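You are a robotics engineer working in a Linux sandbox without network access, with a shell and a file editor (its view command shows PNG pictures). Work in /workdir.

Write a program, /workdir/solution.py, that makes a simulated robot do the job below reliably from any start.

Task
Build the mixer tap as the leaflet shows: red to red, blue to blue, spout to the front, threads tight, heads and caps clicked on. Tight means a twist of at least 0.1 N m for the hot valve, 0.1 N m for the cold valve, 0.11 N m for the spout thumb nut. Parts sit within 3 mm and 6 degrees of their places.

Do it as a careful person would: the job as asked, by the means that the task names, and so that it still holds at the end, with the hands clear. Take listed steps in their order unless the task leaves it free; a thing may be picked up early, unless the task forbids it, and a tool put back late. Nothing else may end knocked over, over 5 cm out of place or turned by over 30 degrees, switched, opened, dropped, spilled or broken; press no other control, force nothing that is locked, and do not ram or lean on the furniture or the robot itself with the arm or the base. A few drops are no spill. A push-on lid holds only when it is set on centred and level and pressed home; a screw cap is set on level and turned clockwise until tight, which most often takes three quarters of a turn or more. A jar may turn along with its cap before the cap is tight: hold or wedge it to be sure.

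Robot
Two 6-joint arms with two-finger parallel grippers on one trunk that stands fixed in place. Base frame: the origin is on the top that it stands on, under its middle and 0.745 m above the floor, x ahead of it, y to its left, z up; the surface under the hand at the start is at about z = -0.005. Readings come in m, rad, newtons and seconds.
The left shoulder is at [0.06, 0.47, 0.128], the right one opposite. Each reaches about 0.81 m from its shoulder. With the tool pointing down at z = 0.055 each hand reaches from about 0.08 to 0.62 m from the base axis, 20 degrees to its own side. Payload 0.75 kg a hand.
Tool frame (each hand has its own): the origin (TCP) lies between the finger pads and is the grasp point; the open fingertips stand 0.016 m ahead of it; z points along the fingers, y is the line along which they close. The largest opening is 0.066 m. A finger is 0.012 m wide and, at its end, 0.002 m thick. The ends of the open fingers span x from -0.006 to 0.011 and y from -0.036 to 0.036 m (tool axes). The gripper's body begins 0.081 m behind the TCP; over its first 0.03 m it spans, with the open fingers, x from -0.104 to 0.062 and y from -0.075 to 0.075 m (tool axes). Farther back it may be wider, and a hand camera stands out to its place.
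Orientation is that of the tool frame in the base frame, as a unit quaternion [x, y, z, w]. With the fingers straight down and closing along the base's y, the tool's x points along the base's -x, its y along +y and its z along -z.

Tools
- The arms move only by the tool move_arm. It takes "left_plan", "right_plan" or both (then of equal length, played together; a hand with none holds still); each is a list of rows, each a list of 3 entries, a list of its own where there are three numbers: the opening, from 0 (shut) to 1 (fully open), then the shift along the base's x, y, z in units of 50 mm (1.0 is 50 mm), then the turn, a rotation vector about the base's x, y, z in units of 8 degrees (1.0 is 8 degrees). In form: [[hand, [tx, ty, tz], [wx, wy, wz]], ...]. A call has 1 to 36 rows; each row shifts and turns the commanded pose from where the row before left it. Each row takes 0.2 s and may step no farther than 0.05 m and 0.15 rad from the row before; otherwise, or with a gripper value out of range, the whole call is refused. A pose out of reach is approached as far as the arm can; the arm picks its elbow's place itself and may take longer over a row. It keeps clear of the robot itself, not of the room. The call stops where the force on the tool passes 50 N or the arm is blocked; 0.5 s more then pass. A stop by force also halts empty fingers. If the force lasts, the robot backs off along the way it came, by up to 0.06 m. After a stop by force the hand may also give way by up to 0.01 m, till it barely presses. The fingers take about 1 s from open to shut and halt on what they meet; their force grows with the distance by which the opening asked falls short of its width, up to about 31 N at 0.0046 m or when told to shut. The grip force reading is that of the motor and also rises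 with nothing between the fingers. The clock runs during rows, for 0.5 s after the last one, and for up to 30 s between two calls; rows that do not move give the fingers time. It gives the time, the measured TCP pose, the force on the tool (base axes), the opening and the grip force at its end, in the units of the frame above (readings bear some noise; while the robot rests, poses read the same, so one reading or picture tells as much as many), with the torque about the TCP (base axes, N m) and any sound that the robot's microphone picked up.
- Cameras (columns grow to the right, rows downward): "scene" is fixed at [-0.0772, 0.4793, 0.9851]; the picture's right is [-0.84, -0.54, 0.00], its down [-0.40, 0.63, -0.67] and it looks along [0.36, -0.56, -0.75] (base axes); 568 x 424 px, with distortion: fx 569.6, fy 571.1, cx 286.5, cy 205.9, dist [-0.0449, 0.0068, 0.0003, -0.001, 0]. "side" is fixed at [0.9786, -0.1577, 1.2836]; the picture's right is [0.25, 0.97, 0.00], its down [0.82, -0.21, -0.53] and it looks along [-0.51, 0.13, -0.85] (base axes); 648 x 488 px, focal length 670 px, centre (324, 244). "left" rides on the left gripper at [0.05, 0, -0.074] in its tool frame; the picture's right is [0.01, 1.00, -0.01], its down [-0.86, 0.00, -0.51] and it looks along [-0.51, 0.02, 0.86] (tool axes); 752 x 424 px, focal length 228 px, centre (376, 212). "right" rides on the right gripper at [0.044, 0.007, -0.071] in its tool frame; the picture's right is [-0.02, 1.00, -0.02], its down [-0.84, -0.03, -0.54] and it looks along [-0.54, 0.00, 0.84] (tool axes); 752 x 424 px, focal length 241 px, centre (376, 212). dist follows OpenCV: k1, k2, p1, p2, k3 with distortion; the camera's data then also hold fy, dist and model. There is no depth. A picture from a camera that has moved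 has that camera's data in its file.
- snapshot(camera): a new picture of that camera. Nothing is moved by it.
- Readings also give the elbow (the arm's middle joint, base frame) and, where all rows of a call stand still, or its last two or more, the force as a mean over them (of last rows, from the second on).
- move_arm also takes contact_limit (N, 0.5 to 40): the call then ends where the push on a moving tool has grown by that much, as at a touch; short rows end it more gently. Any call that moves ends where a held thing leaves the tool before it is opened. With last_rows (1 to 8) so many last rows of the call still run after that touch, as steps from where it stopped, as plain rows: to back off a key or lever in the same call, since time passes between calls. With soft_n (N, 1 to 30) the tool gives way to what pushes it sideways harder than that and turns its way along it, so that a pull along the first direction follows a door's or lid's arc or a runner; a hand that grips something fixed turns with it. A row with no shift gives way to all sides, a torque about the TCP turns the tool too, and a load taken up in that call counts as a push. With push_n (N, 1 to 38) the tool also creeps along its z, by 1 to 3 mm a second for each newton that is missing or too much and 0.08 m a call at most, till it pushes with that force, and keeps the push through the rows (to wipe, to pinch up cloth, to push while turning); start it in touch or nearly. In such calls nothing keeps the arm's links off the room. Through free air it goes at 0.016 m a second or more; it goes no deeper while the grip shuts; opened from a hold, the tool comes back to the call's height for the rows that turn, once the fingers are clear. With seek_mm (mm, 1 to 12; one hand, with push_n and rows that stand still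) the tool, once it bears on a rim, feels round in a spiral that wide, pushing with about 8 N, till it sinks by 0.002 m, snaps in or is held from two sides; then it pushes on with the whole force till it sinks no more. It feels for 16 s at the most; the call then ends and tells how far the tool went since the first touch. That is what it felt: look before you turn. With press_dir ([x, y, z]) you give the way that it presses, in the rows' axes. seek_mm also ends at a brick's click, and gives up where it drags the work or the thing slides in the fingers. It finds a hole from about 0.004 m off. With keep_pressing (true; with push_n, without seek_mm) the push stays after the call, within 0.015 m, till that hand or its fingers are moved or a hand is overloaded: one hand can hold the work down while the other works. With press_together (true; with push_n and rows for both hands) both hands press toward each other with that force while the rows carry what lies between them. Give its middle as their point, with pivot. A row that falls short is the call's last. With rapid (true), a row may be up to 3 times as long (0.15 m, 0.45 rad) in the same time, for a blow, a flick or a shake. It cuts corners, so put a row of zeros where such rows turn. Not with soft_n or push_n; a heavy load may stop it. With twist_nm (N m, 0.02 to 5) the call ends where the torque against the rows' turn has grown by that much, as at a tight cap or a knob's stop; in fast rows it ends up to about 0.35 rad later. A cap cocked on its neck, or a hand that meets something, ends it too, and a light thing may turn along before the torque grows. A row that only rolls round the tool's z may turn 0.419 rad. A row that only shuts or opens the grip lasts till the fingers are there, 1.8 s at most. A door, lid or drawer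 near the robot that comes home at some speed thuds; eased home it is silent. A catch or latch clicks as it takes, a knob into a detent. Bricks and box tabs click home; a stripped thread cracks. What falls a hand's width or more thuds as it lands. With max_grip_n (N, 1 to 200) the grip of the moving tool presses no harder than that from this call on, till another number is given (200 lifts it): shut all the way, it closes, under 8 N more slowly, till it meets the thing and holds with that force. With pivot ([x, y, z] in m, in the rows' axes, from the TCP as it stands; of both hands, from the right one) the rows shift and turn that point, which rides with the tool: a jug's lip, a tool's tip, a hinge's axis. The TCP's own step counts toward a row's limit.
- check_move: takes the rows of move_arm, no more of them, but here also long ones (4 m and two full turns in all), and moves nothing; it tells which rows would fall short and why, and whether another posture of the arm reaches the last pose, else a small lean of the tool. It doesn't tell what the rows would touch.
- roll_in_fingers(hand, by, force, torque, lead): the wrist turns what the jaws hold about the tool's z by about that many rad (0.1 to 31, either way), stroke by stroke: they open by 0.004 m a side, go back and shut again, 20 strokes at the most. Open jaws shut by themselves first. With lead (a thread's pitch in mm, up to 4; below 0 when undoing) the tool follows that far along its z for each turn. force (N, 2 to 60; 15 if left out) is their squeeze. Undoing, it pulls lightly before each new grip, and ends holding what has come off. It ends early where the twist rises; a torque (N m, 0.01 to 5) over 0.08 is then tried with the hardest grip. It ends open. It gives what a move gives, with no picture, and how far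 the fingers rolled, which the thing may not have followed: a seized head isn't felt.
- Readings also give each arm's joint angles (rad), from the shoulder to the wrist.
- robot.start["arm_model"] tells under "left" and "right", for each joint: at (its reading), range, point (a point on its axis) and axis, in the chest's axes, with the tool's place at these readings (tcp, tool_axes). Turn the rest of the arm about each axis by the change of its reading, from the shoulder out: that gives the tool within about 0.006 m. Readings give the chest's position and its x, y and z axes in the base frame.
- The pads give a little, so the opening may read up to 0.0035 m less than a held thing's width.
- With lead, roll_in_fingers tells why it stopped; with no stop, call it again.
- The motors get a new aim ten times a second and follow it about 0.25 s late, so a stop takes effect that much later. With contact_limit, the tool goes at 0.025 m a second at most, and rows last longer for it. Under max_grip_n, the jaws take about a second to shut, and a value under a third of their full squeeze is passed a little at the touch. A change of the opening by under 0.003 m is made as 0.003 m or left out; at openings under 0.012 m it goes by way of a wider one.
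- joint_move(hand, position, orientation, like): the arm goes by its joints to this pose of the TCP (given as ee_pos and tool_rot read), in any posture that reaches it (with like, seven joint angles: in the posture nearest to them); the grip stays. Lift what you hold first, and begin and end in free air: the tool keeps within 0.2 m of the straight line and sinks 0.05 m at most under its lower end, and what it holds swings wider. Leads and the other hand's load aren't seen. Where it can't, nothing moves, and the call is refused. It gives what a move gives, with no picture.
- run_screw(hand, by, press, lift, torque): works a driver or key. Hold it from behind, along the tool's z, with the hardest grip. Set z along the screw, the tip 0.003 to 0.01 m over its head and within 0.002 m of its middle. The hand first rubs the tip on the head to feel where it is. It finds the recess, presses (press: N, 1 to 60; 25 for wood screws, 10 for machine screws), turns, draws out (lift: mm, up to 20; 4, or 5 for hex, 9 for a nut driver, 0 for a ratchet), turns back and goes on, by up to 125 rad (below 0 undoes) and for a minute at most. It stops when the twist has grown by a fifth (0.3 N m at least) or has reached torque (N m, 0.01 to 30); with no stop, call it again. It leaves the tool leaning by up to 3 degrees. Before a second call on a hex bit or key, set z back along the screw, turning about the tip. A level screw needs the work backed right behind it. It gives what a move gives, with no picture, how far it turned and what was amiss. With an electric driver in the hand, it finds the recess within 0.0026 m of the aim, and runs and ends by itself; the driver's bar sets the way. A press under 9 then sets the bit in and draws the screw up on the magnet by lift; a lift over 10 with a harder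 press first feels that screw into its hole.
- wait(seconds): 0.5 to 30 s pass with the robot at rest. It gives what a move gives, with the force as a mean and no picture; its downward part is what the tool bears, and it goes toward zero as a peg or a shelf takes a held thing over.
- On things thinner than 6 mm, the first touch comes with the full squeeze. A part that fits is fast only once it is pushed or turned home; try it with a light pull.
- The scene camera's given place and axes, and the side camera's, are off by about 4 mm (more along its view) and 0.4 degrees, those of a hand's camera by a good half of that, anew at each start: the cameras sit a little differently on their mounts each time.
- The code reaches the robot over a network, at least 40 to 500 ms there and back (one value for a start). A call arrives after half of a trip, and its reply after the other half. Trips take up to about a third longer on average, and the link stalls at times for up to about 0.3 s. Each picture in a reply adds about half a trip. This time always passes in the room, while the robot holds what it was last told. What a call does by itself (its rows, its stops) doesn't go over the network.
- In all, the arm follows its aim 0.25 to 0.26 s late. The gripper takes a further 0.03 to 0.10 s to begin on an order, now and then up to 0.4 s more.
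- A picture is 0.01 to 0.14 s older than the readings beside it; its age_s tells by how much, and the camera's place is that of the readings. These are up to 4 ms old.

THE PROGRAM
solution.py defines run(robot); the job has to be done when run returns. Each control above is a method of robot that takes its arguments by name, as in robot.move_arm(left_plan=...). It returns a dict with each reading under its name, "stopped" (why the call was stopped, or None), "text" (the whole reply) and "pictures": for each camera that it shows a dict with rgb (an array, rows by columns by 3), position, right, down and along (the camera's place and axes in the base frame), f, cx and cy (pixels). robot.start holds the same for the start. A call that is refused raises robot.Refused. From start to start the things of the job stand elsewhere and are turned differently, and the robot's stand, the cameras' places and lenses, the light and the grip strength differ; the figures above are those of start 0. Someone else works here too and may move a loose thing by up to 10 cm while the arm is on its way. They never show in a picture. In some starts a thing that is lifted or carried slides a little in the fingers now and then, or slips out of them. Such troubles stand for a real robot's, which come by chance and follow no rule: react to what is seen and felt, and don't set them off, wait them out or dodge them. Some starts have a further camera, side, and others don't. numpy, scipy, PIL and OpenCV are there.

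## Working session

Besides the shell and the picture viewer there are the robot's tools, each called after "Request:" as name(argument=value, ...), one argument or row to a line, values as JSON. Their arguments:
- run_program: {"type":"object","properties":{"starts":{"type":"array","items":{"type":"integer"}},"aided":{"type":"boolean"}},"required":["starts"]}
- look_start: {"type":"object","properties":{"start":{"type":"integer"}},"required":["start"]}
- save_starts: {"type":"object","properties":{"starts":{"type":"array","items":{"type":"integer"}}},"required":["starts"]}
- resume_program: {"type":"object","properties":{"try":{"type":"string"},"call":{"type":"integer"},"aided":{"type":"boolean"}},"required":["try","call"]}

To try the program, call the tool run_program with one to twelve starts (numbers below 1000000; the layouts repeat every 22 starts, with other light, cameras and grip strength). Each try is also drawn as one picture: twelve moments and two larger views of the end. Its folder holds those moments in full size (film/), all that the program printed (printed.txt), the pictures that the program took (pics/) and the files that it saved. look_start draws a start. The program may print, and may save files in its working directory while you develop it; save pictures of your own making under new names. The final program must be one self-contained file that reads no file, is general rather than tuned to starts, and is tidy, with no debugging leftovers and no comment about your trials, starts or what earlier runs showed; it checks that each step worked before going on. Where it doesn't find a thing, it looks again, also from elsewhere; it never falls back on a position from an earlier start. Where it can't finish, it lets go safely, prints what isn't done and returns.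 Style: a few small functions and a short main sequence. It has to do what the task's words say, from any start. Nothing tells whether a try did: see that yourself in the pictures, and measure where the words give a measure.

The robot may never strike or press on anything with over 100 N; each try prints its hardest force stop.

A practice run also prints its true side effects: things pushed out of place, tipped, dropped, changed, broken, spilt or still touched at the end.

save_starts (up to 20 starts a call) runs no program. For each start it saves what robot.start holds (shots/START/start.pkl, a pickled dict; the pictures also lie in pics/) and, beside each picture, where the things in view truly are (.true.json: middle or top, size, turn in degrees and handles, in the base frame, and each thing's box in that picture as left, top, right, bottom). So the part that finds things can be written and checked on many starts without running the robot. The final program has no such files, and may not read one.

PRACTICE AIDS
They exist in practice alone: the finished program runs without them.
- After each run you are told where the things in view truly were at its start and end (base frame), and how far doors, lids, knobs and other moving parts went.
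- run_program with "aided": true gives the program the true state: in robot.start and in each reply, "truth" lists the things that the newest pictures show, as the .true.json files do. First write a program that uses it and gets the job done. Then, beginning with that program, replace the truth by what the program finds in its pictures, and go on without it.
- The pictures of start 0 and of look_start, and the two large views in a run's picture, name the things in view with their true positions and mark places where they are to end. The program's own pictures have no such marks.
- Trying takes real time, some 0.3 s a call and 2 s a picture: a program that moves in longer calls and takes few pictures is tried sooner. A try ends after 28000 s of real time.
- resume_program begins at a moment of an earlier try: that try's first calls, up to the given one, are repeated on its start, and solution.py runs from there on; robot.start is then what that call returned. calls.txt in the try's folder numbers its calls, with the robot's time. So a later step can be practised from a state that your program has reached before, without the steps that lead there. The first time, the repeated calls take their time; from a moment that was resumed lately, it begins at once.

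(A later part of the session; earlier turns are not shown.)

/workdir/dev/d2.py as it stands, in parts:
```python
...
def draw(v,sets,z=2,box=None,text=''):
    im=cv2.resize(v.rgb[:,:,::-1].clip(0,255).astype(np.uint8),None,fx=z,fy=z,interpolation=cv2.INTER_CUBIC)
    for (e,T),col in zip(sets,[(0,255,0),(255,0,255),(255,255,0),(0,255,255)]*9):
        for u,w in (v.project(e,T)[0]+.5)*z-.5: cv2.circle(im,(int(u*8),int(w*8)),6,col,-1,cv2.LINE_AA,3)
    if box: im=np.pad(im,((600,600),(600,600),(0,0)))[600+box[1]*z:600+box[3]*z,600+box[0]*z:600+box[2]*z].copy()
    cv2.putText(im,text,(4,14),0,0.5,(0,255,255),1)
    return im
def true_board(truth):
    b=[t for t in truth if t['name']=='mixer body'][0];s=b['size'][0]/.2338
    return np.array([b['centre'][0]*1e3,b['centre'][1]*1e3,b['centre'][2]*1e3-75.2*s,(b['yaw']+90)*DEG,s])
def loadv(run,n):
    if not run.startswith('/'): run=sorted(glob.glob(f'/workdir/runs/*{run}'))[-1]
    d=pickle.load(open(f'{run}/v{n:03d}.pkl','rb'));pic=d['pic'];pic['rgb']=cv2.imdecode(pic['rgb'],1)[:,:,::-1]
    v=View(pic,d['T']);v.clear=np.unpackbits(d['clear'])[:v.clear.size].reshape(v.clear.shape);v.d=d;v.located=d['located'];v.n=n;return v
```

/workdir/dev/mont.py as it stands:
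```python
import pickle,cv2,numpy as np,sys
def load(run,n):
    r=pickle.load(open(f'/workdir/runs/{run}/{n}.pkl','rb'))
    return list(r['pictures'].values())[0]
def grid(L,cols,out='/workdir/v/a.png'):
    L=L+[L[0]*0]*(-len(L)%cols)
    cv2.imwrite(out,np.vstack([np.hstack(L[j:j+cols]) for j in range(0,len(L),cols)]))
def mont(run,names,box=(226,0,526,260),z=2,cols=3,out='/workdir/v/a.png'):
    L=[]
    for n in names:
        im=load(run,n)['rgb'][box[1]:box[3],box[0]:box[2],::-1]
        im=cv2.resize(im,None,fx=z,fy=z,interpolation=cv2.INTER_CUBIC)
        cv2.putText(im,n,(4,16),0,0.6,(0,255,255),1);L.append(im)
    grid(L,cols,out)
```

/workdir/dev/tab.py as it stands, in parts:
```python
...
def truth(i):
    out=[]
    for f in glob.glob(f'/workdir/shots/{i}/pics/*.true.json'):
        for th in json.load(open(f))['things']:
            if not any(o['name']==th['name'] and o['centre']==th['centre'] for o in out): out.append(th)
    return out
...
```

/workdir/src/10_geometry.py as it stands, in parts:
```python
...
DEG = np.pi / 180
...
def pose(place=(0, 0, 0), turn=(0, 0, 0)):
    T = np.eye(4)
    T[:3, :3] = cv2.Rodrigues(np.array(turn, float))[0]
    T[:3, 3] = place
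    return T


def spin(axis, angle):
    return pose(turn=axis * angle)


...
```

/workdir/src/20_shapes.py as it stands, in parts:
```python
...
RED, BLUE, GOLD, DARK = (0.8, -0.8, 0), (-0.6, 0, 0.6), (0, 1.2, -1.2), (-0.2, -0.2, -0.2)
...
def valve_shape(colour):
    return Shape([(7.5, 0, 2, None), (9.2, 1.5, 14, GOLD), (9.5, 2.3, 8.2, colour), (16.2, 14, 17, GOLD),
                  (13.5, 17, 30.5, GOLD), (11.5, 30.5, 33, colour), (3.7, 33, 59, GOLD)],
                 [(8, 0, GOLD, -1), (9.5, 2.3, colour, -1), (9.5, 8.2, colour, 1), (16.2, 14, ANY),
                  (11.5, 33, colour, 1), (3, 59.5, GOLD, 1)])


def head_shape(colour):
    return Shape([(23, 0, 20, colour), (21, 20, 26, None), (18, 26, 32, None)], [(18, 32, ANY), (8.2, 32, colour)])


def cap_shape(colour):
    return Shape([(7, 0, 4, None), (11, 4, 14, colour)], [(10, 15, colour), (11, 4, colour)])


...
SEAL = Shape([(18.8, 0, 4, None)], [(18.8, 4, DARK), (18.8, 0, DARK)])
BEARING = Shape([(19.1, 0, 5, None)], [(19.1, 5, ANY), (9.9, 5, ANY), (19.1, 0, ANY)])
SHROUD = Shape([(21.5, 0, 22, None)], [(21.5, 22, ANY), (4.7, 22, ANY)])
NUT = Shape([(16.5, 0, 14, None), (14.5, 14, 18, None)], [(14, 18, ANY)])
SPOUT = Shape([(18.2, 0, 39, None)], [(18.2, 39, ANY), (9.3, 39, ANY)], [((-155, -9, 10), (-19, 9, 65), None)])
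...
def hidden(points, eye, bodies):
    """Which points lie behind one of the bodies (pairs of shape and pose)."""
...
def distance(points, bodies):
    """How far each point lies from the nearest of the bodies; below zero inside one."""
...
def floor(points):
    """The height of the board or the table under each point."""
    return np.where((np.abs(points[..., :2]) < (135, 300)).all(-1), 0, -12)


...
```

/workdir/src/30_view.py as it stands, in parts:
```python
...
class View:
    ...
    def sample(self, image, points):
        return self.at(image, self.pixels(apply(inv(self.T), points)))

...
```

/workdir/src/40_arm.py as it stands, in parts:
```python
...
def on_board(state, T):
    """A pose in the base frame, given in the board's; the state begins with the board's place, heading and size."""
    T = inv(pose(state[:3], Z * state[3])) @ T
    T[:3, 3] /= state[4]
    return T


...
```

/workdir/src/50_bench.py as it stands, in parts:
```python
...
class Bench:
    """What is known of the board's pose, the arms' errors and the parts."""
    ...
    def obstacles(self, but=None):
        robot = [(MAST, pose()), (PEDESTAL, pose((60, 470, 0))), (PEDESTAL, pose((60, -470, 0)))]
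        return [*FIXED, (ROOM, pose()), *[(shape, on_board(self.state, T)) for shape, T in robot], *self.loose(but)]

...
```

```bash
cd /workdir && cat src/50_bench.py dev/debug.py dev/x1.py dev/d2.py
```

```text
# ---------------------------------------------------------------- the bench

def find_board(picture):
    """The board's place, heading and size, from the wood's colour in a fixed camera's picture; and how well it fits."""
    view = View(picture, camera_pose(picture))
    ground = np.moveaxis(np.mgrid[-100:720:4, -600:600:4, 7:8], 0, -1)[:, :, 0]
    warmth = view.sample(view.log @ WARM, ground)
    warmth = (warmth - np.median(warmth)).clip(0, 0.4).astype(np.float32) * view.sample(view.clear, ground)
    patch = np.moveaxis(np.mgrid[-220:221:4, -360:361:4, :1], 0, -1)[:, :, 0]
    found = []
    for turn, size in product(np.arange(-20, 21) * DEG, np.arange(0.9, 1.11, 0.02)):
        outline = floor(apply(spin(Z, -turn), patch) / (size + 0.005)).astype(np.float32)
        _, score, _, (column, row) = cv2.minMaxLoc(cv2.matchTemplate(warmth, outline, cv2.TM_CCOEFF_NORMED))
        found.append((score, [*ground[row, column] - patch[0, 0], turn, size]))
    return max(found)


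class Bench:
    """What is known of the board's pose, the arms' errors and the parts."""

    def __init__(self, robot, parts):
        self.robot, self.parts = robot, parts
        self.arms = [Arm(self, "left", 1), Arm(self, "right", -1)]
        self.state = np.r_[0, 0, 0, 0, 1, np.zeros(36)]
        self.spread = np.diag(np.r_[10, 12, 5, DEG, 0.015, np.tile(np.r_[Arm.OFFSET, Arm.DRIFT, Arm.MOUNT], 2)] ** 2)

    def loose(self, but=None):
        return [(part.shape, part.pose) for part in self.parts if part.pose is not None and part is not but]

    def obstacles(self, but=None):
        robot = [(MAST, pose()), (PEDESTAL, pose((60, 470, 0))), (PEDESTAL, pose((60, -470, 0)))]
        return [*FIXED, (ROOM, pose()), *[(shape, on_board(self.state, T)) for shape, T in robot], *self.loose(but)]

    def make_way(self, but=None):
        for arm in self.arms:
            if arm is not but and np.abs(arm.q - PARKED).max() > 0.15:
                arm.travel(PARKED)

    def survey(self, arm):
        """Pictures of one arm's half of the bench."""
        self.make_way(arm)
        for x, y, turn in ((-20, 120, -75), (-130, 200, -10), (60, 200, -10), (-20, 300, -90)):
            arm.travel(arm.reach(pose((x, y * arm.side, 200), Z * turn * DEG * arm.side) @ DOWN, PARKED))
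            view = arm.look()
            if view.located:
                yield view

    def fade(self, entries, size, kept):
        """Lets some entries of the state wander, as they do with an arm's posture."""
        self.state[entries] *= kept
        self.spread[entries] *= kept
        self.spread[:, entries] *= kept
        self.spread[entries, entries] += (1 - kept ** 2) * size ** 2

    def learn(self, view, camera, bodies, others):
        """Corrects the state so that the bodies, seen from camera(state), lie where the view shows them."""
        view.T = camera(self.state)
        H = -slopes(camera, self.state)
        spread = H @ self.spread @ H.T
        found, information, quality = view.track(bodies, others, view.T, spread)
        if quality > 0.45:
            P, expected = self.spread, self.state
            for _ in range(2):
                surprise = twist(inv(view.T) @ found @ inv(view.T) @ camera(self.state)) + H @ (self.state - expected)
                self.state = expected + P @ H.T @ np.linalg.solve(spread, surprise)
            self.spread = kalman(self.state, P, H, surprise, information)[1]
            view.T = camera(self.state)
        return quality > 0.45




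# ================= practice only
import pickle, time, traceback
np.set_printoptions(precision=1, suppress=True, linewidth=220)
_LOG = open('log.txt', 'w'); _T0 = time.time(); _N = dict(pic=0, call=0, t=0); _TRUTH = {}; _MOVES = []
def log(*a): print('%4d %5.0fs' % (_N['call'], _N['t']), *a, file=_LOG, flush=True)
def P6(T): t = twist(T); return '[%.1f %.1f %.1f | %.1f %.1f %.1f]' % (*t[:3], *t[3:] / DEG)
def PA(T): return 'none' if T is None else '[%.1f %.1f %.1f lean %.1f to %.0f]' % (*T[:3, 3], lean(T) / DEG, np.arctan2(T[1, 2], T[0, 2]) / DEG)
class Spy:
    def __init__(s, r): s._r = r; s.start = r.start; s.Refused = r.Refused
    def __getattr__(s, n):
        def f(**k):
            _N['call'] += 1
            try: r = getattr(s._r, n)(**k)
            except s.Refused as e: log('REFUSED', n, e); raise
            odd = [l for l in r['text'].split('\n') if not l.startswith(('time_s', 'left_', 'right_', 'chest', 'left joints allow', 'right joints allow'))]
            _N['t'] = r.get('time_s', _N['t'])
            if (odd or r['stopped']) and n != 'snapshot': log('   !', n, r['stopped'], odd)
            if n == 'snapshot': _TRUTH['t'] = r.get('truth'); _TRUTH['pic'] = r['pictures'][k['camera']]
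            return r
        return f
def wrapm(cls, name):
    def deco(f):
        g = globals() if cls is None else None
        old = g[name] if g else getattr(cls, name)
        new = lambda *a, **k: f(old, *a, **k)
        if g: g[name] = new
        else: setattr(cls, name, new)
    return deco
@wrapm(View, 'track')
def _(old, v, b, o, T, S):
    r = old(v, b, o, T, S); v.info = (inv(T) @ r[0], r[2]); return r
@wrapm(Arm, 'look')
def _(old, a):
    v = old(a); _N['pic'] += 1; v.n = _N['pic']; v.truth = _TRUTH['t']
    pic = dict(_TRUTH['pic']); pic['rgb'] = cv2.imencode('.jpg', pic['rgb'][:, :, ::-1], [cv2.IMWRITE_JPEG_QUALITY, 98, cv2.IMWRITE_JPEG_SAMPLING_FACTOR, cv2.IMWRITE_JPEG_SAMPLING_FACTOR_444])[1]
    pickle.dump(dict(pic=pic, T=v.T, clear=np.packbits(v.clear), located=v.located, truth=v.truth, state=a.bench.state.copy(), tool=a.tool(), arm=a.name, q=a.q,
                     opening=a.opening, poses=[p.pose for p in a.bench.parts]), open('v%03d.pkl' % v.n, 'wb'))
    log('  look', v.n, a.name, 'q %.2f' % v.info[1], P6(v.info[0]), 'tool', a.tool()[:3, 3])
    return v
@wrapm(Arm, 'follow')
def _(old, a, path, learn=True):
    q0, a0 = a.q, a.aim; old(a, path, learn); _MOVES.append((a.side, learn, len(path), q0, a0, path[-1], a.aim, a.q, a.lag.copy()))
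@wrapm(Arm, 'settle')
def _(old, a, T, *r, **k):
    n = _N['call']; m = (T - a.tool())[:3, 3]; old(a, T, *r, **k)
    log('  settle', _N['call'] - n, m, '->', (T - a.tool())[:3, 3], twist(inv(a.tool()) @ T)[3:] / DEG)
_run = run
def run(robot):
    pickle.dump({k: v for k, v in robot.start.items() if k != 'pictures'}, open('start.pkl', 'wb'))
    try: _run(Spy(robot))
    except Exception: log(traceback.format_exc()); raise
    finally: pickle.dump(_MOVES, open('moves.pkl', 'wb')); log('END real %.0f s, cpu %.0f s' % (time.time() - _T0, time.process_time()))
def run(robot):
    bench = Bench(robot, [])
    bench.state[:5] = find_board(robot.start['pictures']['scene'])[1]
    for arm in bench.arms:
        list(bench.survey(arm))
        T=pose((0,90*arm.side,125),Z*-55*DEG*arm.side)@DOWN
        arm.travel(arm.reach(T,PARKED));arm.look();arm.settle(T);arm.look()
        for k in range(4):
            arm.settle(pose(RANDOM.normal(size=3)*1.5)@T)
        arm.settle(T)
        for z in (-5,-10,-15):
            arm.glide(pose(Z*z)@T);log('down',P6(pose(-T[:3,3])@arm.tool()@inv(pose(-T[:3,3])@T)))
        arm.look();log(arm.lag*1e3)
import sys,pickle,glob,json,time
for f in sorted(glob.glob('/workdir/src/[1-9]*.py')): exec(compile(open(f).read(),f,'exec'))
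from mont import grid
np.set_printoptions(precision=2,suppress=True,linewidth=200)
def draw(v,sets,z=2,box=None,text=''):
    im=cv2.resize(v.rgb[:,:,::-1].clip(0,255).astype(np.uint8),None,fx=z,fy=z,interpolation=cv2.INTER_CUBIC)
    for (e,T),col in zip(sets,[(0,255,0),(255,0,255),(255,255,0),(0,255,255)]*9):
        for u,w in (v.project(e,T)[0]+.5)*z-.5: cv2.circle(im,(int(u*8),int(w*8)),6,col,-1,cv2.LINE_AA,3)
    if box: im=np.pad(im,((600,600),(600,600),(0,0)))[600+box[1]*z:600+box[3]*z,600+box[0]*z:600+box[2]*z].copy()
    cv2.putText(im,text,(4,14),0,0.5,(0,255,255),1)
    return im
def true_board(truth):
    b=[t for t in truth if t['name']=='mixer body'][0];s=b['size'][0]/.2338
    return np.array([b['centre'][0]*1e3,b['centre'][1]*1e3,b['centre'][2]*1e3-75.2*s,(b['yaw']+90)*DEG,s])
def loadv(run,n):
    if not run.startswith('/'): run=sorted(glob.glob(f'/workdir/runs/*{run}'))[-1]
    d=pickle.load(open(f'{run}/v{n:03d}.pkl','rb'));pic=d['pic'];pic['rgb']=cv2.imdecode(pic['rgb'],1)[:,:,::-1]
    v=View(pic,d['T']);v.clear=np.unpackbits(d['clear'])[:v.clear.size].reshape(v.clear.shape);v.d=d;v.located=d['located'];v.n=n;return v
```

View /workdir/start0/pics/000_scene.png

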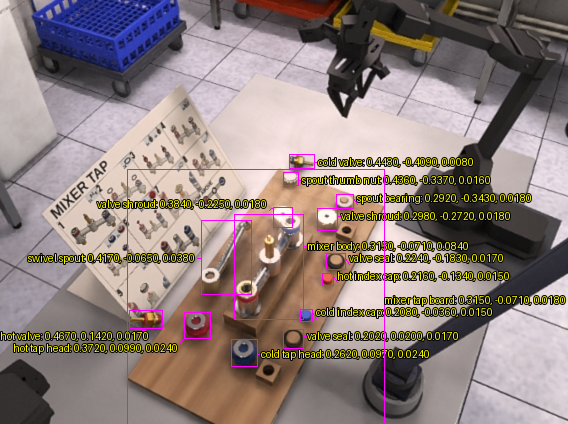

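View /workdir/start0/pics/000_side.png

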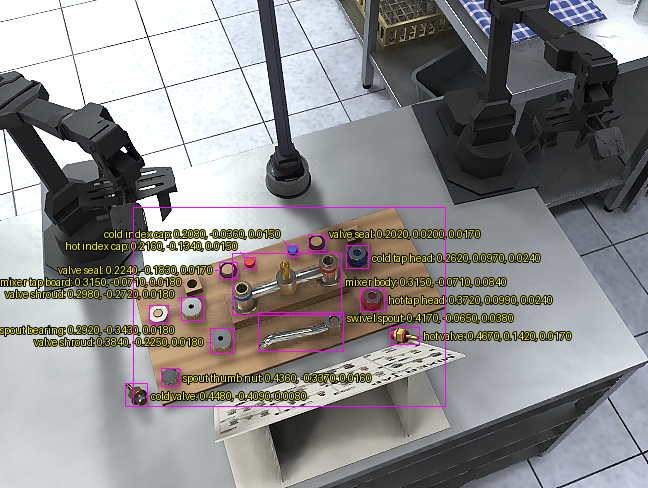

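```bash
cd /workdir && ls dev v runs | head -150; cat dev/tab.py dev/mont.py dev/ba.py; python - <<'E'
import json
d=json.load(open('/workdir/shots/0/pics/000_side.true.json'))
print(json.dumps(d)[:3500])
E
```

```text
dev:
ba.py
c1.pkl
c1.py
c2.py
d1.py
d2.py
debug.py
e1.py
e2.py
e3.py
e4.py
e5.py
f1.py
f2.py
k1.py
kin.py
lib0.py
lib1.py
m1.py
m2.pkl
m2.py
m3.py
meas.py
mont.py
t2.py
t3.py
t4.py
tab.py
x1.py
x2.py

runs:
003_start0
004_start0
005_start0
006_start0
007_start0
008_start0
009_start0
010_start0
010_start21
010_start3
010_start7
012_start1
012_start11
012_start13
012_start2
013_start0
013_start1
013_start13
013_start16
013_start18
013_start8
014_start8
015_start8

v:
a.png
b.png
sc0.png
sc1.png
sc2.png
sc3.png
import pickle,json,numpy as np,cv2,glob
def truth(i):
    out=[]
    for f in glob.glob(f'/workdir/shots/{i}/pics/*.true.json'):
        for th in json.load(open(f))['things']:
            if not any(o['name']==th['name'] and o['centre']==th['centre'] for o in out): out.append(th)
    return out
if __name__=='__main__':
  rows={}
  for i in range(22):
    T=truth(i)
    b=[t for t in T if t['name']=='mixer body']
    if not b: print(i,'nobody'); continue
    b=b[0]
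    s=b['size'][0]/0.239
    bd=[t for t in T if t['name']=='mixer tap board']
    print(i,b['centre'],b['yaw'],b['size'],b['foot_top_z'],[(t['size'],t['foot_top_z']) for t in bd],[(t['centre'],t['yaw']) for t in T if 'leaf' in t['name']])
    a=np.radians(b['yaw']+90);R=np.array([[np.cos(a),np.sin(a)],[-np.sin(a),np.cos(a)]])
    for t in T:
        p=R@(np.array(t['centre'][:2])-b['centre'][:2])/s
        if 'valve' in t['name'].split()[-1]: rows.setdefault(t['name']+' abs',[]).append(f"{i}:({t['centre'][0]*1e3:.0f},{t['centre'][1]*1e3:.0f},t{t['tilt']})")
        rows.setdefault(t['name'],[]).append(f"({p[0]*1e3:.0f},{p[1]*1e3:.0f}"+(f",t{t['tilt']}" if t['tilt'] else '')+(f",y{t['yaw']-b['yaw']-90:.0f}" if 'swivel' in t['name'] else '')+")")
  for k,v in sorted(rows.items()): print(k,' '.join(v))
import pickle,cv2,numpy as np,sys
def load(run,n):
    r=pickle.load(open(f'/workdir/runs/{run}/{n}.pkl','rb'))
    return list(r['pictures'].values())[0]
def grid(L,cols,out='/workdir/v/a.png'):
    L=L+[L[0]*0]*(-len(L)%cols)
    cv2.imwrite(out,np.vstack([np.hstack(L[j:j+cols]) for j in range(0,len(L),cols)]))
def mont(run,names,box=(226,0,526,260),z=2,cols=3,out='/workdir/v/a.png'):
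    L=[]
    for n in names:
        im=load(run,n)['rgb'][box[1]:box[3],box[0]:box[2],::-1]
        im=cv2.resize(im,None,fx=z,fy=z,interpolation=cv2.INTER_CUBIC)
        cv2.putText(im,n,(4,16),0,0.6,(0,255,255),1);L.append(im)
    grid(L,cols,out)
from scipy.optimize import least_squares
def ba(obs,make,p0,sig,reaches=(8,6,4,3,2,2),fixed=None,loose=(.4,.4,.4,.003,.003,.003),prior=(5,5,5,.2,.2,.001)):
    """obs: list of groups (pose, [(view, others)]); one pose a group, small slack a view"""
    p=np.array(p0,float);sig=np.broadcast_to(sig,p.shape);n=len(p);Ts=[T for T,_ in obs];T0=list(Ts)
    idx=[(g,v,o) for g,(_,vs) in enumerate(obs) for v,o in vs];D=np.zeros((len(idx),6));N=n+6*len(obs)+6*len(idx)
    for reach in reaches:
        H=np.zeros((N,N));b=np.zeros(N);H[:n,:n]=np.diag(1/sig**2);b[:n]=(p0-p)/sig**2;out=[];R=[]
        for g in range(len(obs)):
            s=slice(n+6*g,n+6*g+6);w=1/np.array(prior)**2;H[s,s]+=np.diag(w);b[s]-=w*twist(inv(T0[g])@Ts[g])
        for i,(g,v,o) in enumerate(idx):
            T=Ts[g]@pose(D[i,:3],D[i,3:]);e=v.edges([(make(p),T)],o,T,2);out.append((v,e,T))
            s=slice(n+6*len(obs)+6*i,n+6*len(obs)+6*i+6);w=1/np.array(loose)**2;H[s,s]+=np.diag(w);b[s]-=w*D[i]
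            if len(e)<8: continue
            f,nr,st=v.match(e,T,reach);px=lambda P,T=T:v.pixels(apply(inv(v.T)@T,P));uv=px(e[:,:3]);gap=((f-uv)*nr).sum(1)
            eye=apply(inv(T),v.T[:3,3])[0];c0=contour(make(p),eye);k=np.abs(c0[None]-e[:,None]).sum(2).argmin(1);J=np.zeros((len(e),N))
            for j in range(n):
                for d in (1e-3,-1e-3):
                    c1=contour(make(p+np.eye(n)[j]*d),eye)
                    if len(c1)==len(c0): J[:,j]=((px(c1[k,:3])-uv)*nr).sum(1)/d;break
            for j,d in enumerate(np.eye(6)*1e-4):
                J[:,n+6*g+j]=J[:,s.start+j]=((px(e[:,:3],T@pose(d[:3],d[3:]))-uv)*nr).sum(1)/1e-4
            W=J.T*st/(1+(gap*3/reach)**2)**2*2;H+=W@J;b+=W@gap;R.append(np.median(np.abs(gap)))
        x=np.linalg.solve(H,b);p+=x[:n];X6=x[n:].reshape(-1,6);Ts=[T@pose(d[:3],d[3:]) for T,d in zip(Ts,X6)];D+=X6[len(obs):]
    print('p',p,'\nsd',np.sqrt(np.diag(inv(H))[:n]),'res',np.array(R))
    return p,Ts,out
def crops(out,r=70,z=4,cols=3):
    L=[]
    for v,e,T in out:
        u,w=v.project(e,T)[0].mean(0).astype(int) if len(e) else (300,200);L.append(draw(v,[(e,T)],z,(u-r,w-r,u+r,w+r)))
    grid(L,cols)
{"time_s": 0.0, "things": [{"name": "valve seal", "centre": [0.202, 0.02, 0.017], "size": [0.039, 0.039, 0.004], "yaw": 78.0, "tilt": 0, "foot_top_z": [0.015, 0.019], "box": [308, 235, 325, 250]}, {"name": "valve shroud", "centre": [0.384, -0.225, 0.018], "size": [0.044, 0.044, 0.023], "yaw": 87.0, "tilt": 0, "foot_top_z": [0.007, 0.03], "box": [210, 328, 233, 353]}, {"name": "valve seal", "centre": [0.224, -0.183, 0.017], "size": [0.039, 0.039, 0.004], "yaw": 91.0, "tilt": 0, "foot_top_z": [0.015, 0.019], "box": [219, 262, 237, 278]}, {"name": "valve shroud", "centre": [0.298, -0.272, 0.018], "size": [0.044, 0.044, 0.023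], "yaw": 48.0, "tilt": 0, "foot_top_z": [0.007, 0.03], "box": [181, 297, 203, 320]}, {"name": "spout bearing", "centre": [0.292, -0.343, 0.018], "size": [0.039, 0.039, 0.005], "yaw": -91.0, "tilt": 0, "foot_top_z": [0.015, 0.021], "box": [149, 305, 168, 323]}, {"name": "swivel spout", "centre": [0.417, -0.065, 0.038], "size": [0.037, 0.179, 0.067], "yaw": 6.0, "tilt": 2, "foot_top_z": [0.001, 0.076], "box": [258, 312, 343, 351]}, {"name": "hot valve", "centre": [0.467, 0.142, 0.017], "size": [0.034, 0.034, 0.061], "yaw": 30.0, "tilt": 62, "foot_top_z": [-0.015, 0.049], "box": [390, 327, 419, 344]}, {"name": "hot tap head", "centre": [0.372, 0.099, 0.024], "size": [0.049, 0.049, 0.033], "yaw": -82.0, "tilt": 0, "foot_top_z": [0.007, 0.04], "box": [360, 288, 384, 311]}, {"name": "hot index cap", "centre": [0.216, -0.134, 0.015], "size": [0.023, 0.023, 0.015], "yaw": 103.0, "tilt": 0, "foot_top_z": [0.007, 0.023], "box": [244, 257, 255, 268]}, {"name": "cold valve", "centre": [0.448, -0.409, 0.008], "size": [0.034, 0.034, 0.061], "yaw": -82.0, "tilt": 105, "foot_top_z": [-0.022, 0.038], "box": [125, 383, 147, 406]}, {"name": "cold tap head", "centre": [0.262, 0.097, 0.024], "size": [0.049, 0.049, 0.033], "yaw": 21.0, "tilt": 0, "foot_top_z": [0.007, 0.04], "box": [346, 245, 368, 268]}, {"name": "cold index cap", "centre": [0.208, -0.036, 0.015], "size": [0.023, 0.023, 0.015], "yaw": 125.0, "tilt": 0, "foot_top_z": [0.007, 0.023], "box": [287, 245, 298, 256]}, {"name": "spout thumb nut", "centre": [0.436, -0.337, 0.016], "size": [0.035, 0.035, 0.018], "yaw": 59.0, "tilt": 0, "foot_top_z": [0.007, 0.026], "box": [161, 368, 179, 386]}, {"name": "mixer body", "centre": [0.315, -0.071, 0.084], "size": [0.239, 0.055, 0.145], "yaw": -84.0, "tilt": 0, "foot_top_z": [0.011, 0.157],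 "box": [232, 253, 341, 315]}, {"name": "mixer tap board", "centre": [0.315, -0.071, 0.018], "size": [0.614, 0.276, 0.047], "yaw": -84.0, "tilt": 0, "foot_top_z": [-0.005, 0.042], "box": [133, 207, 445, 406]}]}
```

```bash
cd /workdir/dev && cat > t5.py <<'E'
from d2 import *
run=sys.argv[1]
grid([draw(loadv(run,n),[],1,text=str(n)) for n in map(int,sys.argv[2:])],2)
E
python t5.py 013_start8 1 2 3 4 8 9 10 11; python tab.py | tail -14
```

```text
cold valve abs 0:(448,-409,t105) 2:(196,-247,t105) 3:(448,-357,t105) 4:(403,-375,t105) 5:(464,-392,t105) 6:(263,-426,t105) 7:(296,-314,t105) 8:(416,-350,t90) 9:(342,-286,t104) 10:(172,-244,t97) 12:(170,-332,t105) 13:(387,-251,t97) 14:(166,-275,t105) 15:(37,-222,t90) 16:(181,-391,t104) 17:(328,-316,t91) 18:(154,-296,t104) 19:(389,-322,t105) 20:(266,-330,t105) 21:(386,-387,t105)
hot index cap (-105,-52) (-88,29) (-101,17) (-104,-20) (-79,37) (-103,-32) (-92,-5) (-103,-46) (-111,26) (-104,20) (-102,33) (-106,18) (-100,23) (-103,43) (-93,-46) (-116,-52) (-80,51) (-102,-33) (-101,22) (-95,21)
hot tap head (74,163) (55,-185) (102,-173) (71,185) (84,206) (84,154) (68,-185) (91,-194) (95,-196) (77,185) (7,163) (4,-179) (25,152) (107,-185) (99,-182) (95,132) (18,-155) (94,179) (66,-197) (60,128)
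hot valve (173,196,t62) (-130,236,t105) (-150,183,t90) (-130,248,t105) (-50,169,t105) (-163,215,t105) (-23,242,t105) (190,273,t105) (-152,184,t90) (-74,233,t97) (-52,216,t105) (-218,190,t105) (-56,249,t105) (-10,288,t104) (-155,273,t62) (-64,232,t104) (-157,120,t90) (3,268,t105) (-75,226,t105) (96,245,t105)
hot valve abs 0:(467,142,t62) 2:(215,234,t105) 3:(207,101,t90) 4:(180,172,t105) 5:(292,113,t105) 6:(59,130,t105) 7:(222,222,t105) 8:(518,252,t105) 9:(193,120,t90) 10:(207,162,t97) 12:(322,136,t105) 13:(73,152,t105) 14:(248,191,t105) 15:(220,238,t104) 16:(103,227,t62) 17:(199,212,t104) 18:(113,42,t90) 19:(287,195,t105) 20:(285,171,t105) 21:(459,225,t105)
mixer body (0,0) (0,0) (0,0) (0,0) (0,0) (0,0) (0,0) (0,0) (0,0) (0,0) (0,0) (0,0) (0,0) (0,0) (0,0) (0,0) (0,0) (0,0) (0,0) (0,0)
mixer tap board (0,0) (0,0) (0,0) (0,0) (0,0) (0,0) (0,0) (0,0) (0,0) (0,0) (-0,-1) (0,0) (0,0) (0,0) (0,0)
mixer tap leaflet (265,-15) (288,-31) (254,-26) (267,-8) (297,11) (269,-46) (264,-65) (258,-40) (259,-47) (268,-6)
pizza tray (-114,552)
spout bearing (-51,-268) (-50,-268) (-52,-267) (-51,-266) (-50,-269) (-52,-268) (-52,-268) (-53,-268) (-53,-267) (-52,-269) (-52,-268) (-50,-268) (-53,-269) (-50,-268) (-52,-268) (-51,-268) (-51,-267) (-50,-268) (-50,-268) (-50,-268)
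spout thumb nut (93,-277) (47,-271) (-39,-341) (-55,-346) (32,-258) (111,-257) (-128,-236) (-136,-212) (-85,-347) (25,-305) (-58,-145) (151,-262,t39) (-119,-259) (95,-305) (81,-331) (121,-272) (85,-264) (-125,-255) (9,-263) (87,-288)
swivel spout (102,-5,t2,y0) (103,-4,t2,y1) (102,-5,t2,y0) (102,-5,t2,y0) (102,-5,t2,y0) (102,-6,t2,y0) (102,-5,t2,y0) (102,-6,t2,y0) (101,-6,t2,y-1) (103,-6,t2,y0) (103,-5,t2,y0) (103,-5,t2,y1) (102,-5,t2,y0) (103,-5,t2,y0) (103,-6,t2,y0) (102,-6,t2,y0) (102,-6,t2,y0) (102,-4,t2,y1) (103,-5,t2,y1) (103,-5,t2,y1)
valve seal (-103,102) (-102,-102) (-103,102) (-102,-103) (-102,103) (-103,-101) (-102,103) (-103,-101) (-101,102) (-101,-101) (-102,103) (-103,-103) (-103,103) (-103,-101) (-102,103) (-102,-102) (-101,102) (-103,-101) (-102,102) (-103,-103) (-102,104) (-103,-102) (-103,102) (-102,-103) (-102,102) (-104,-102) (-103,101) (-102,-102) (-101,102) (-102,-102) (-102,101) (-103,-103) (-103,102) (-102,-103) (-103,102) (-102,-102) (-102,102) (-101,-103) (-102,101) (-102,-104)
valve shroud (53,-160) (-38,-198) (84,126) (-26,-163) (-37,220) (-14,-202) (-20,176) (-19,-208) (27,172) (-44,-157) (107,230) (86,-159) (-51,167) (-13,-213) (-5,174) (-5,-189) (6,196) (-25,-186) (23,222) (15,-153) (96,-162) (6,-187) (-21,231) (84,154) (75,199) (-28,-201) (76,166) (34,-238) (17,168) (87,180) (-13,172) (-4,-214) (7,157) (66,131) (-9,171) (13,-171) (-11,194) (-28,-199) (-28,187) (-43,-155)
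```

View /workdir/v/a.png

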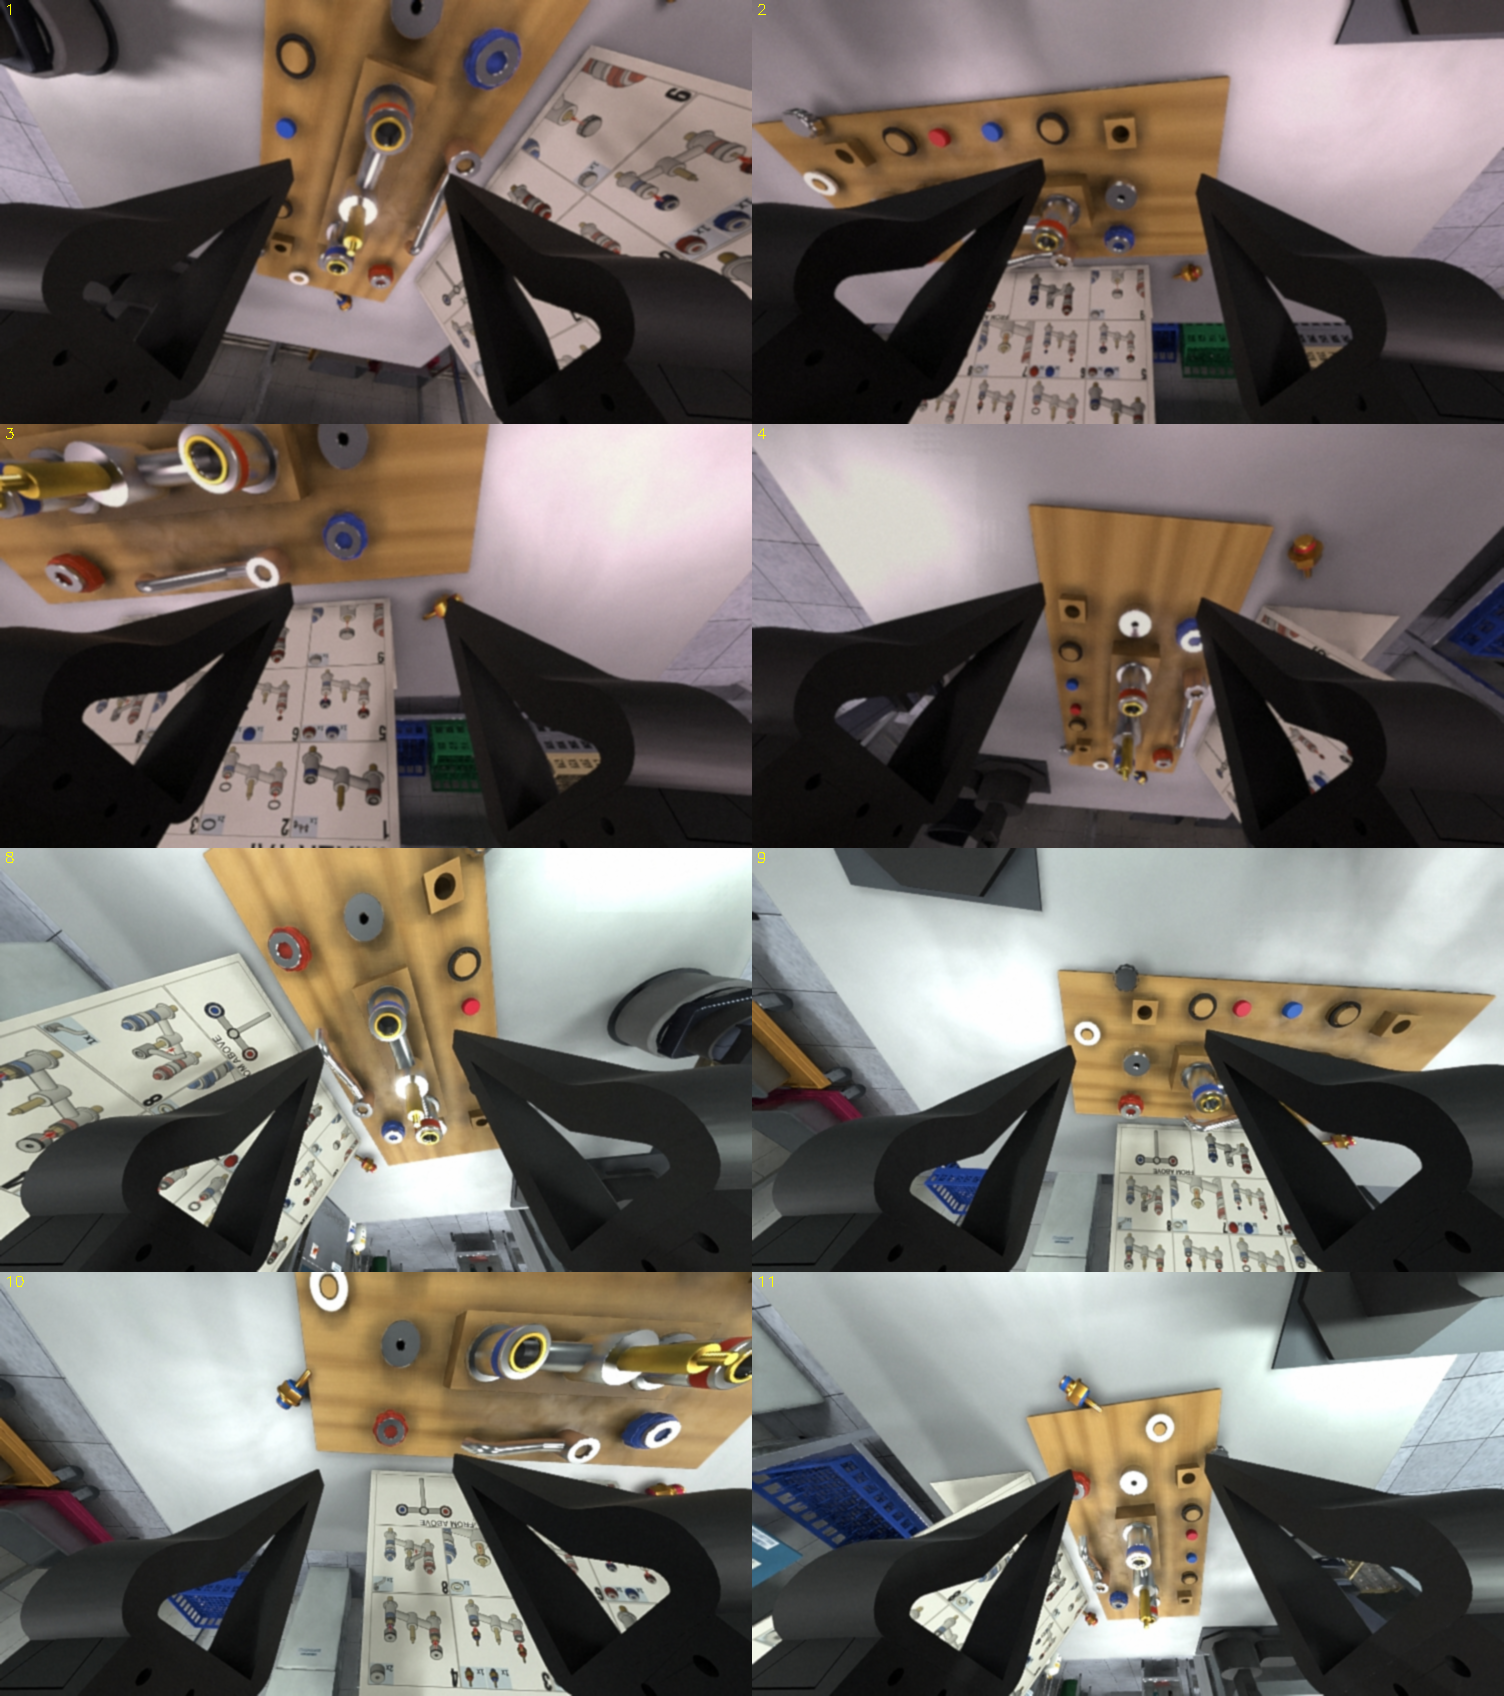

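```bash
cd /workdir && cat > src/60_parts.py <<'E'
# ---------------------------------------------------------------- finding the parts

UPRIGHT = [pose()]
LYING = [spin(Z, way * DEG) @ spin(Y, tilt * DEG) for way in range(0, 360, 15) for tilt in (62, 88, 103)]
TIPPED = [spin(Z, way * DEG) @ spin(Y, tilt * DEG) for tilt in range(20, 181, 20)
          for way in np.linspace(0, 360, int(16 * np.sin(tilt * DEG)) + 1, endpoint=False)]


@dataclass(eq=False)
class Part:
    name: str
    shape: Shape
    seat: np.ndarray            # its pose in the finished tap
    rise: float                 # how far above the seat it comes free
    hold: float                 # the height on its axis at which it is gripped
    depth: float                # how far the fingertips reach beyond that
    width: float
    squeeze: float = 20
    colour: tuple = None
    peg: np.ndarray = None      # its pose on the board's peg for it
    rests: list = field(default_factory=lambda: UPRIGHT)
    pose: np.ndarray = None
    in_hand: np.ndarray = None


def kit():
    """The parts in the leaflet's order."""
    sides = (("hot", RED, 1), ("cold", BLUE, -1))
    return [*(Part(f"{name} seal", SEAL, pose((0, 90 * side, 94.3)), 3, 2, 1.5, 37.6, 4, peg=pose((-100, 100 * side, 8)))
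              for name, colour, side in sides),
            *(Part(f"{name} valve", valve_shape(colour), pose((0, 90 * side, 83.5)), 14, 24, 6, 26, 30, colour, rests=LYING)
              for name, colour, side in sides),
            *(Part(f"{name} shroud", SHROUD, pose((0, 90 * side, 98.5)), 45, 12, 7, 43) for name, colour, side in sides),
            *(Part(f"{name} head", head_shape(colour), pose((0, 90 * side, 122)), 22, 13, 7, 47, 30, colour)
              for name, colour, side in sides),
            *(Part(f"{name} cap", cap_shape(colour), pose((0, 90 * side, 150)), 4, 10, 4, 22, 15, colour)
              for name, colour, side in sides),
            Part("bearing", BEARING, pose(Z * 89.6), 57, 2.5, 2, 38.2, 12, peg=pose((-50, -262, 8))),
            Part("spout", SPOUT, pose(Z * 94.6), 52, 26, 9, 36.4, 30, peg=pose((100, 64, 0), Z * np.pi / 2)),
            Part("thumb nut", NUT, pose(Z * 134), 12, 9, 6, 33, 25)]


def spots(bench, views):
    """Places with edges all ways round that no known thing accounts for, the clearest first."""
    ground = np.moveaxis(np.mgrid[-330.0:330:3, -480:480:3, :1], 0, -1).reshape(-1, 3)
    ground[:, 2] = floor(ground) + 12
    known, tensor, weights = bench.obstacles(), 0, 1e-6
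    for view in views:
        shown = view.sample(cv2.erode(view.clear, np.ones((5, 5))), ground) > 0
        shown[shown] = ~hidden(ground[shown], view.T[:3, 3], known)
        weight = (shown * (200 / norm(ground - view.T[:3, 3], axis=1)) ** 4).reshape(220, -1)
        top = view.sample(cv2.GaussianBlur(view.log, (0, 0), 1), ground).reshape(220, -1, 3)
        dx, dy = np.gradient(top, axis=(0, 1))
        products = np.dstack([(a * b).sum(2) for a, b in ((dx, dx), (dx, dy), (dy, dy))])
        tensor += products / (products[..., ::2].sum(2, keepdims=True) + 0.03) * weight[..., None]
        weights += weight
    xx, xy, yy = cv2.split(cv2.GaussianBlur(tensor / (weights + 0.03)[..., None], (0, 0), 5))
    roundness = (xx + yy - np.hypot(xx - yy, 2 * xy)) / 2
    peaks = (roundness == cv2.dilate(roundness, np.ones((9, 9)))).ravel() & (distance(ground + Z * 10, known) > 0)
    return [(ground[k], roundness.flat[k]) for k in sorted(np.flatnonzero(peaks), key=lambda k: -roundness.flat[k])[:20]]


E
cd dev && cat > t6.py <<'E'
from d2 import *
def offline(run,ns):
    views=[loadv(run,n) for n in ns]
    b=Bench.__new__(Bench);b.parts=kit();b.state=views[-1].d['state']
    for p in b.parts: p.pose=p.peg
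    return b,views
def truths(run):
    import tab
    T=tab.truth(int(run.split('start')[1]));st=true_board(T) if any(t['name']=='mixer body' for t in T) else None
    return [(t['name'],on_board(st,pose(np.array(t['centre'])*1e3))[:3,3],t['tilt']) for t in T]
if __name__=='__main__':
  for run in ('013_start8','013_start13','013_start16','013_start18'):
    b,views=offline(run,[1,2,3,4,8,9,10,11]);t=time.time();S=spots(b,views);print(run,time.time()-t)
    TT=truths(run)
    for s,r in S:
        n,c,_=min(TT,key=lambda t:norm((t[1]-s)[:2]));print('  ',s[:2],'%.3f'%r,(n,(s-c)[:2]) if norm((s-c)[:2])<35 else '')
E
python t6.py
```

```text
013_start8 2.663552761077881
   [  45. -312.] 0.270 ('cold valve', array([0.15, 4.29]))
   [-99. 108.] 0.235 ('valve seal', array([0.33, 7.5 ]))
   [  93. -192.] 0.231 ('hot tap head', array([ 3.83, -2.6 ]))
   [ -99. -108.] 0.226 ('valve seal', array([ 0.52, -8.61]))
   [ 78. 159.] 0.225 ('cold tap head', array([1.04, 1.9 ]))
   [-12. 168.] 0.196 ('valve shroud', array([-7.2, -2.7]))
   [171. 282.] 0.190 ('hot valve', array([-15.05,  15.34]))
   [-102.   30.] 0.182 ('cold index cap', array([-0.34,  5.17]))
   [-105.  -60.] 0.168 ('hot index cap', array([ -4.35, -14.85]))
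   [  -6. -183.] 0.166 ('valve shroud', array([-0.96,  1.78]))
   [-123. -204.] 0.157 ('spout thumb nut', array([9.67, 3.37]))
   [-204. -318.] 0.106 
   [ -45. -264.] 0.095 ('spout bearing', array([ 6.82, -1.74]))
   [-126.  291.] 0.095 
   [-204. -357.] 0.091 
   [126. 291.] 0.089 
   [-162.  399.] 0.089 
   [ -81. -165.] 0.085 
   [-102.  201.] 0.085 
   [ -81. -192.] 0.085 
013_start13 2.5552163124084473
   [   6. -174.] 0.249 ('hot tap head', array([2.02, 1.03]))
   [  81. -264.] 0.248 ('cold valve', array([-2.37,  7.99]))
   [-99. 108.] 0.247 ('valve seal', array([1.57, 8.11]))
   [-99. -93.] 0.234 ('valve seal', array([0.89, 7.57]))
   [ -99. -108.] 0.234 ('valve seal', array([ 0.89, -7.43]))
   [  81. -159.] 0.223 ('cold tap head', array([ 0.53, -0.86]))
   [-207.  183.] 0.208 ('hot valve', array([ 6.08, -2.82]))
   [-84.  -3.] 0.181 ('cold index cap', array([-5.47, 12.63]))
   [-15. 228.] 0.174 ('valve shroud', array([5.97, 2.19]))
   [ 87. 159.] 0.162 ('valve shroud', array([5.26, 8.62]))
   [ 144. -258.] 0.156 ('spout thumb nut', array([-3.98, -1.79]))
   [-171. -375.] 0.097 
   [-102.  198.] 0.096 
   [ -54. -261.] 0.091 ('spout bearing', array([-5.31,  1.58]))
   [-270.   87.] 0.083 
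   [-162.  414.] 0.083 
   [ -87. -192.] 0.079 
   [-123.  291.] 0.076 
   [-123. -291.] 0.073 
   [-102.  402.] 0.069 
013_start16 2.3489246368408203
   [-141. -345.] 0.271 ('cold valve', array([-13.3 ,   7.35]))
   [  99. -177.] 0.261 ('hot tap head', array([1.75, 1.29]))
   [   9. -177.] 0.257 ('cold tap head', array([ 5.43, -0.92]))
   [-156.  261.] 0.252 ('hot valve', array([-4.58, -5.92]))
   [-99. 102.] 0.245 ('valve seal', array([0.15, 2.44]))
   [ -99. -105.] 0.242 ('valve seal', array([ 0.64, -4.86]))
   [ 12. 159.] 0.178 ('valve shroud', array([-4.38, -5.35]))
   [-99.  21.] 0.175 ('cold index cap', array([-0.93,  0.44]))
   [  69. -315.] 0.167 ('spout thumb nut', array([-10.55,   8.55]))
   [ 81. 177.] 0.166 ('valve shroud', array([-4.33,  0.71]))
   [-90. -51.] 0.159 ('hot index cap', array([ 0.82, -6.02]))
   [ 159. -261.] 0.100 
   [-75. 192.] 0.095 
   [-84. 402.] 0.095 
   [-234.   99.] 0.092 
   [-102.  198.] 0.089 
   [ -45. -261.] 0.088 ('spout bearing', array([5.9, 1.2]))
   [ -75. -165.] 0.087 
   [ 165. -183.] 0.083 
   [ -78. -189.] 0.081 
013_start18 2.4329748153686523
   [  15. -150.] 0.241 ('hot tap head', array([-2.25,  1.4 ]))
   [-102.  108.] 0.235 ('valve seal', array([-1.39,  8.35]))
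   [ 102. -159.] 0.227 ('cold tap head', array([-0.53,  1.02]))
   [-159.  129.] 0.226 ('hot valve', array([-5.69, 11.14]))
   [-111. -201.] 0.225 ('cold valve', array([3.03, 5.01]))
   [ -99. -108.] 0.218 ('valve seal', array([ 0.65, -7.39]))
   [ -3. 150.] 0.194 ('valve shroud', array([-9.71, -3.31]))
   [-81.  63.] 0.167 ('hot index cap', array([-2.43, 13.17]))
   [ 63. 129.] 0.163 ('valve shroud', array([-1.2,  0.6]))
   [-99. -21.] 0.161 ('cold index cap', array([-0.31,  2.95]))
   [  78. -255.] 0.153 ('spout thumb nut', array([-5.36,  3.71]))
   [168. 153.] 0.116 
   [-144. -270.] 0.115 
   [-102. -306.] 0.112 
   [-105.  198.] 0.106 
   [168.  66.] 0.100 
   [ -51. -249.] 0.095 ('spout bearing', array([-1.17, 12.59]))
   [-75. 192.] 0.077 
   [-126.  291.] 0.076 
   [ 162. -234.] 0.073 
```

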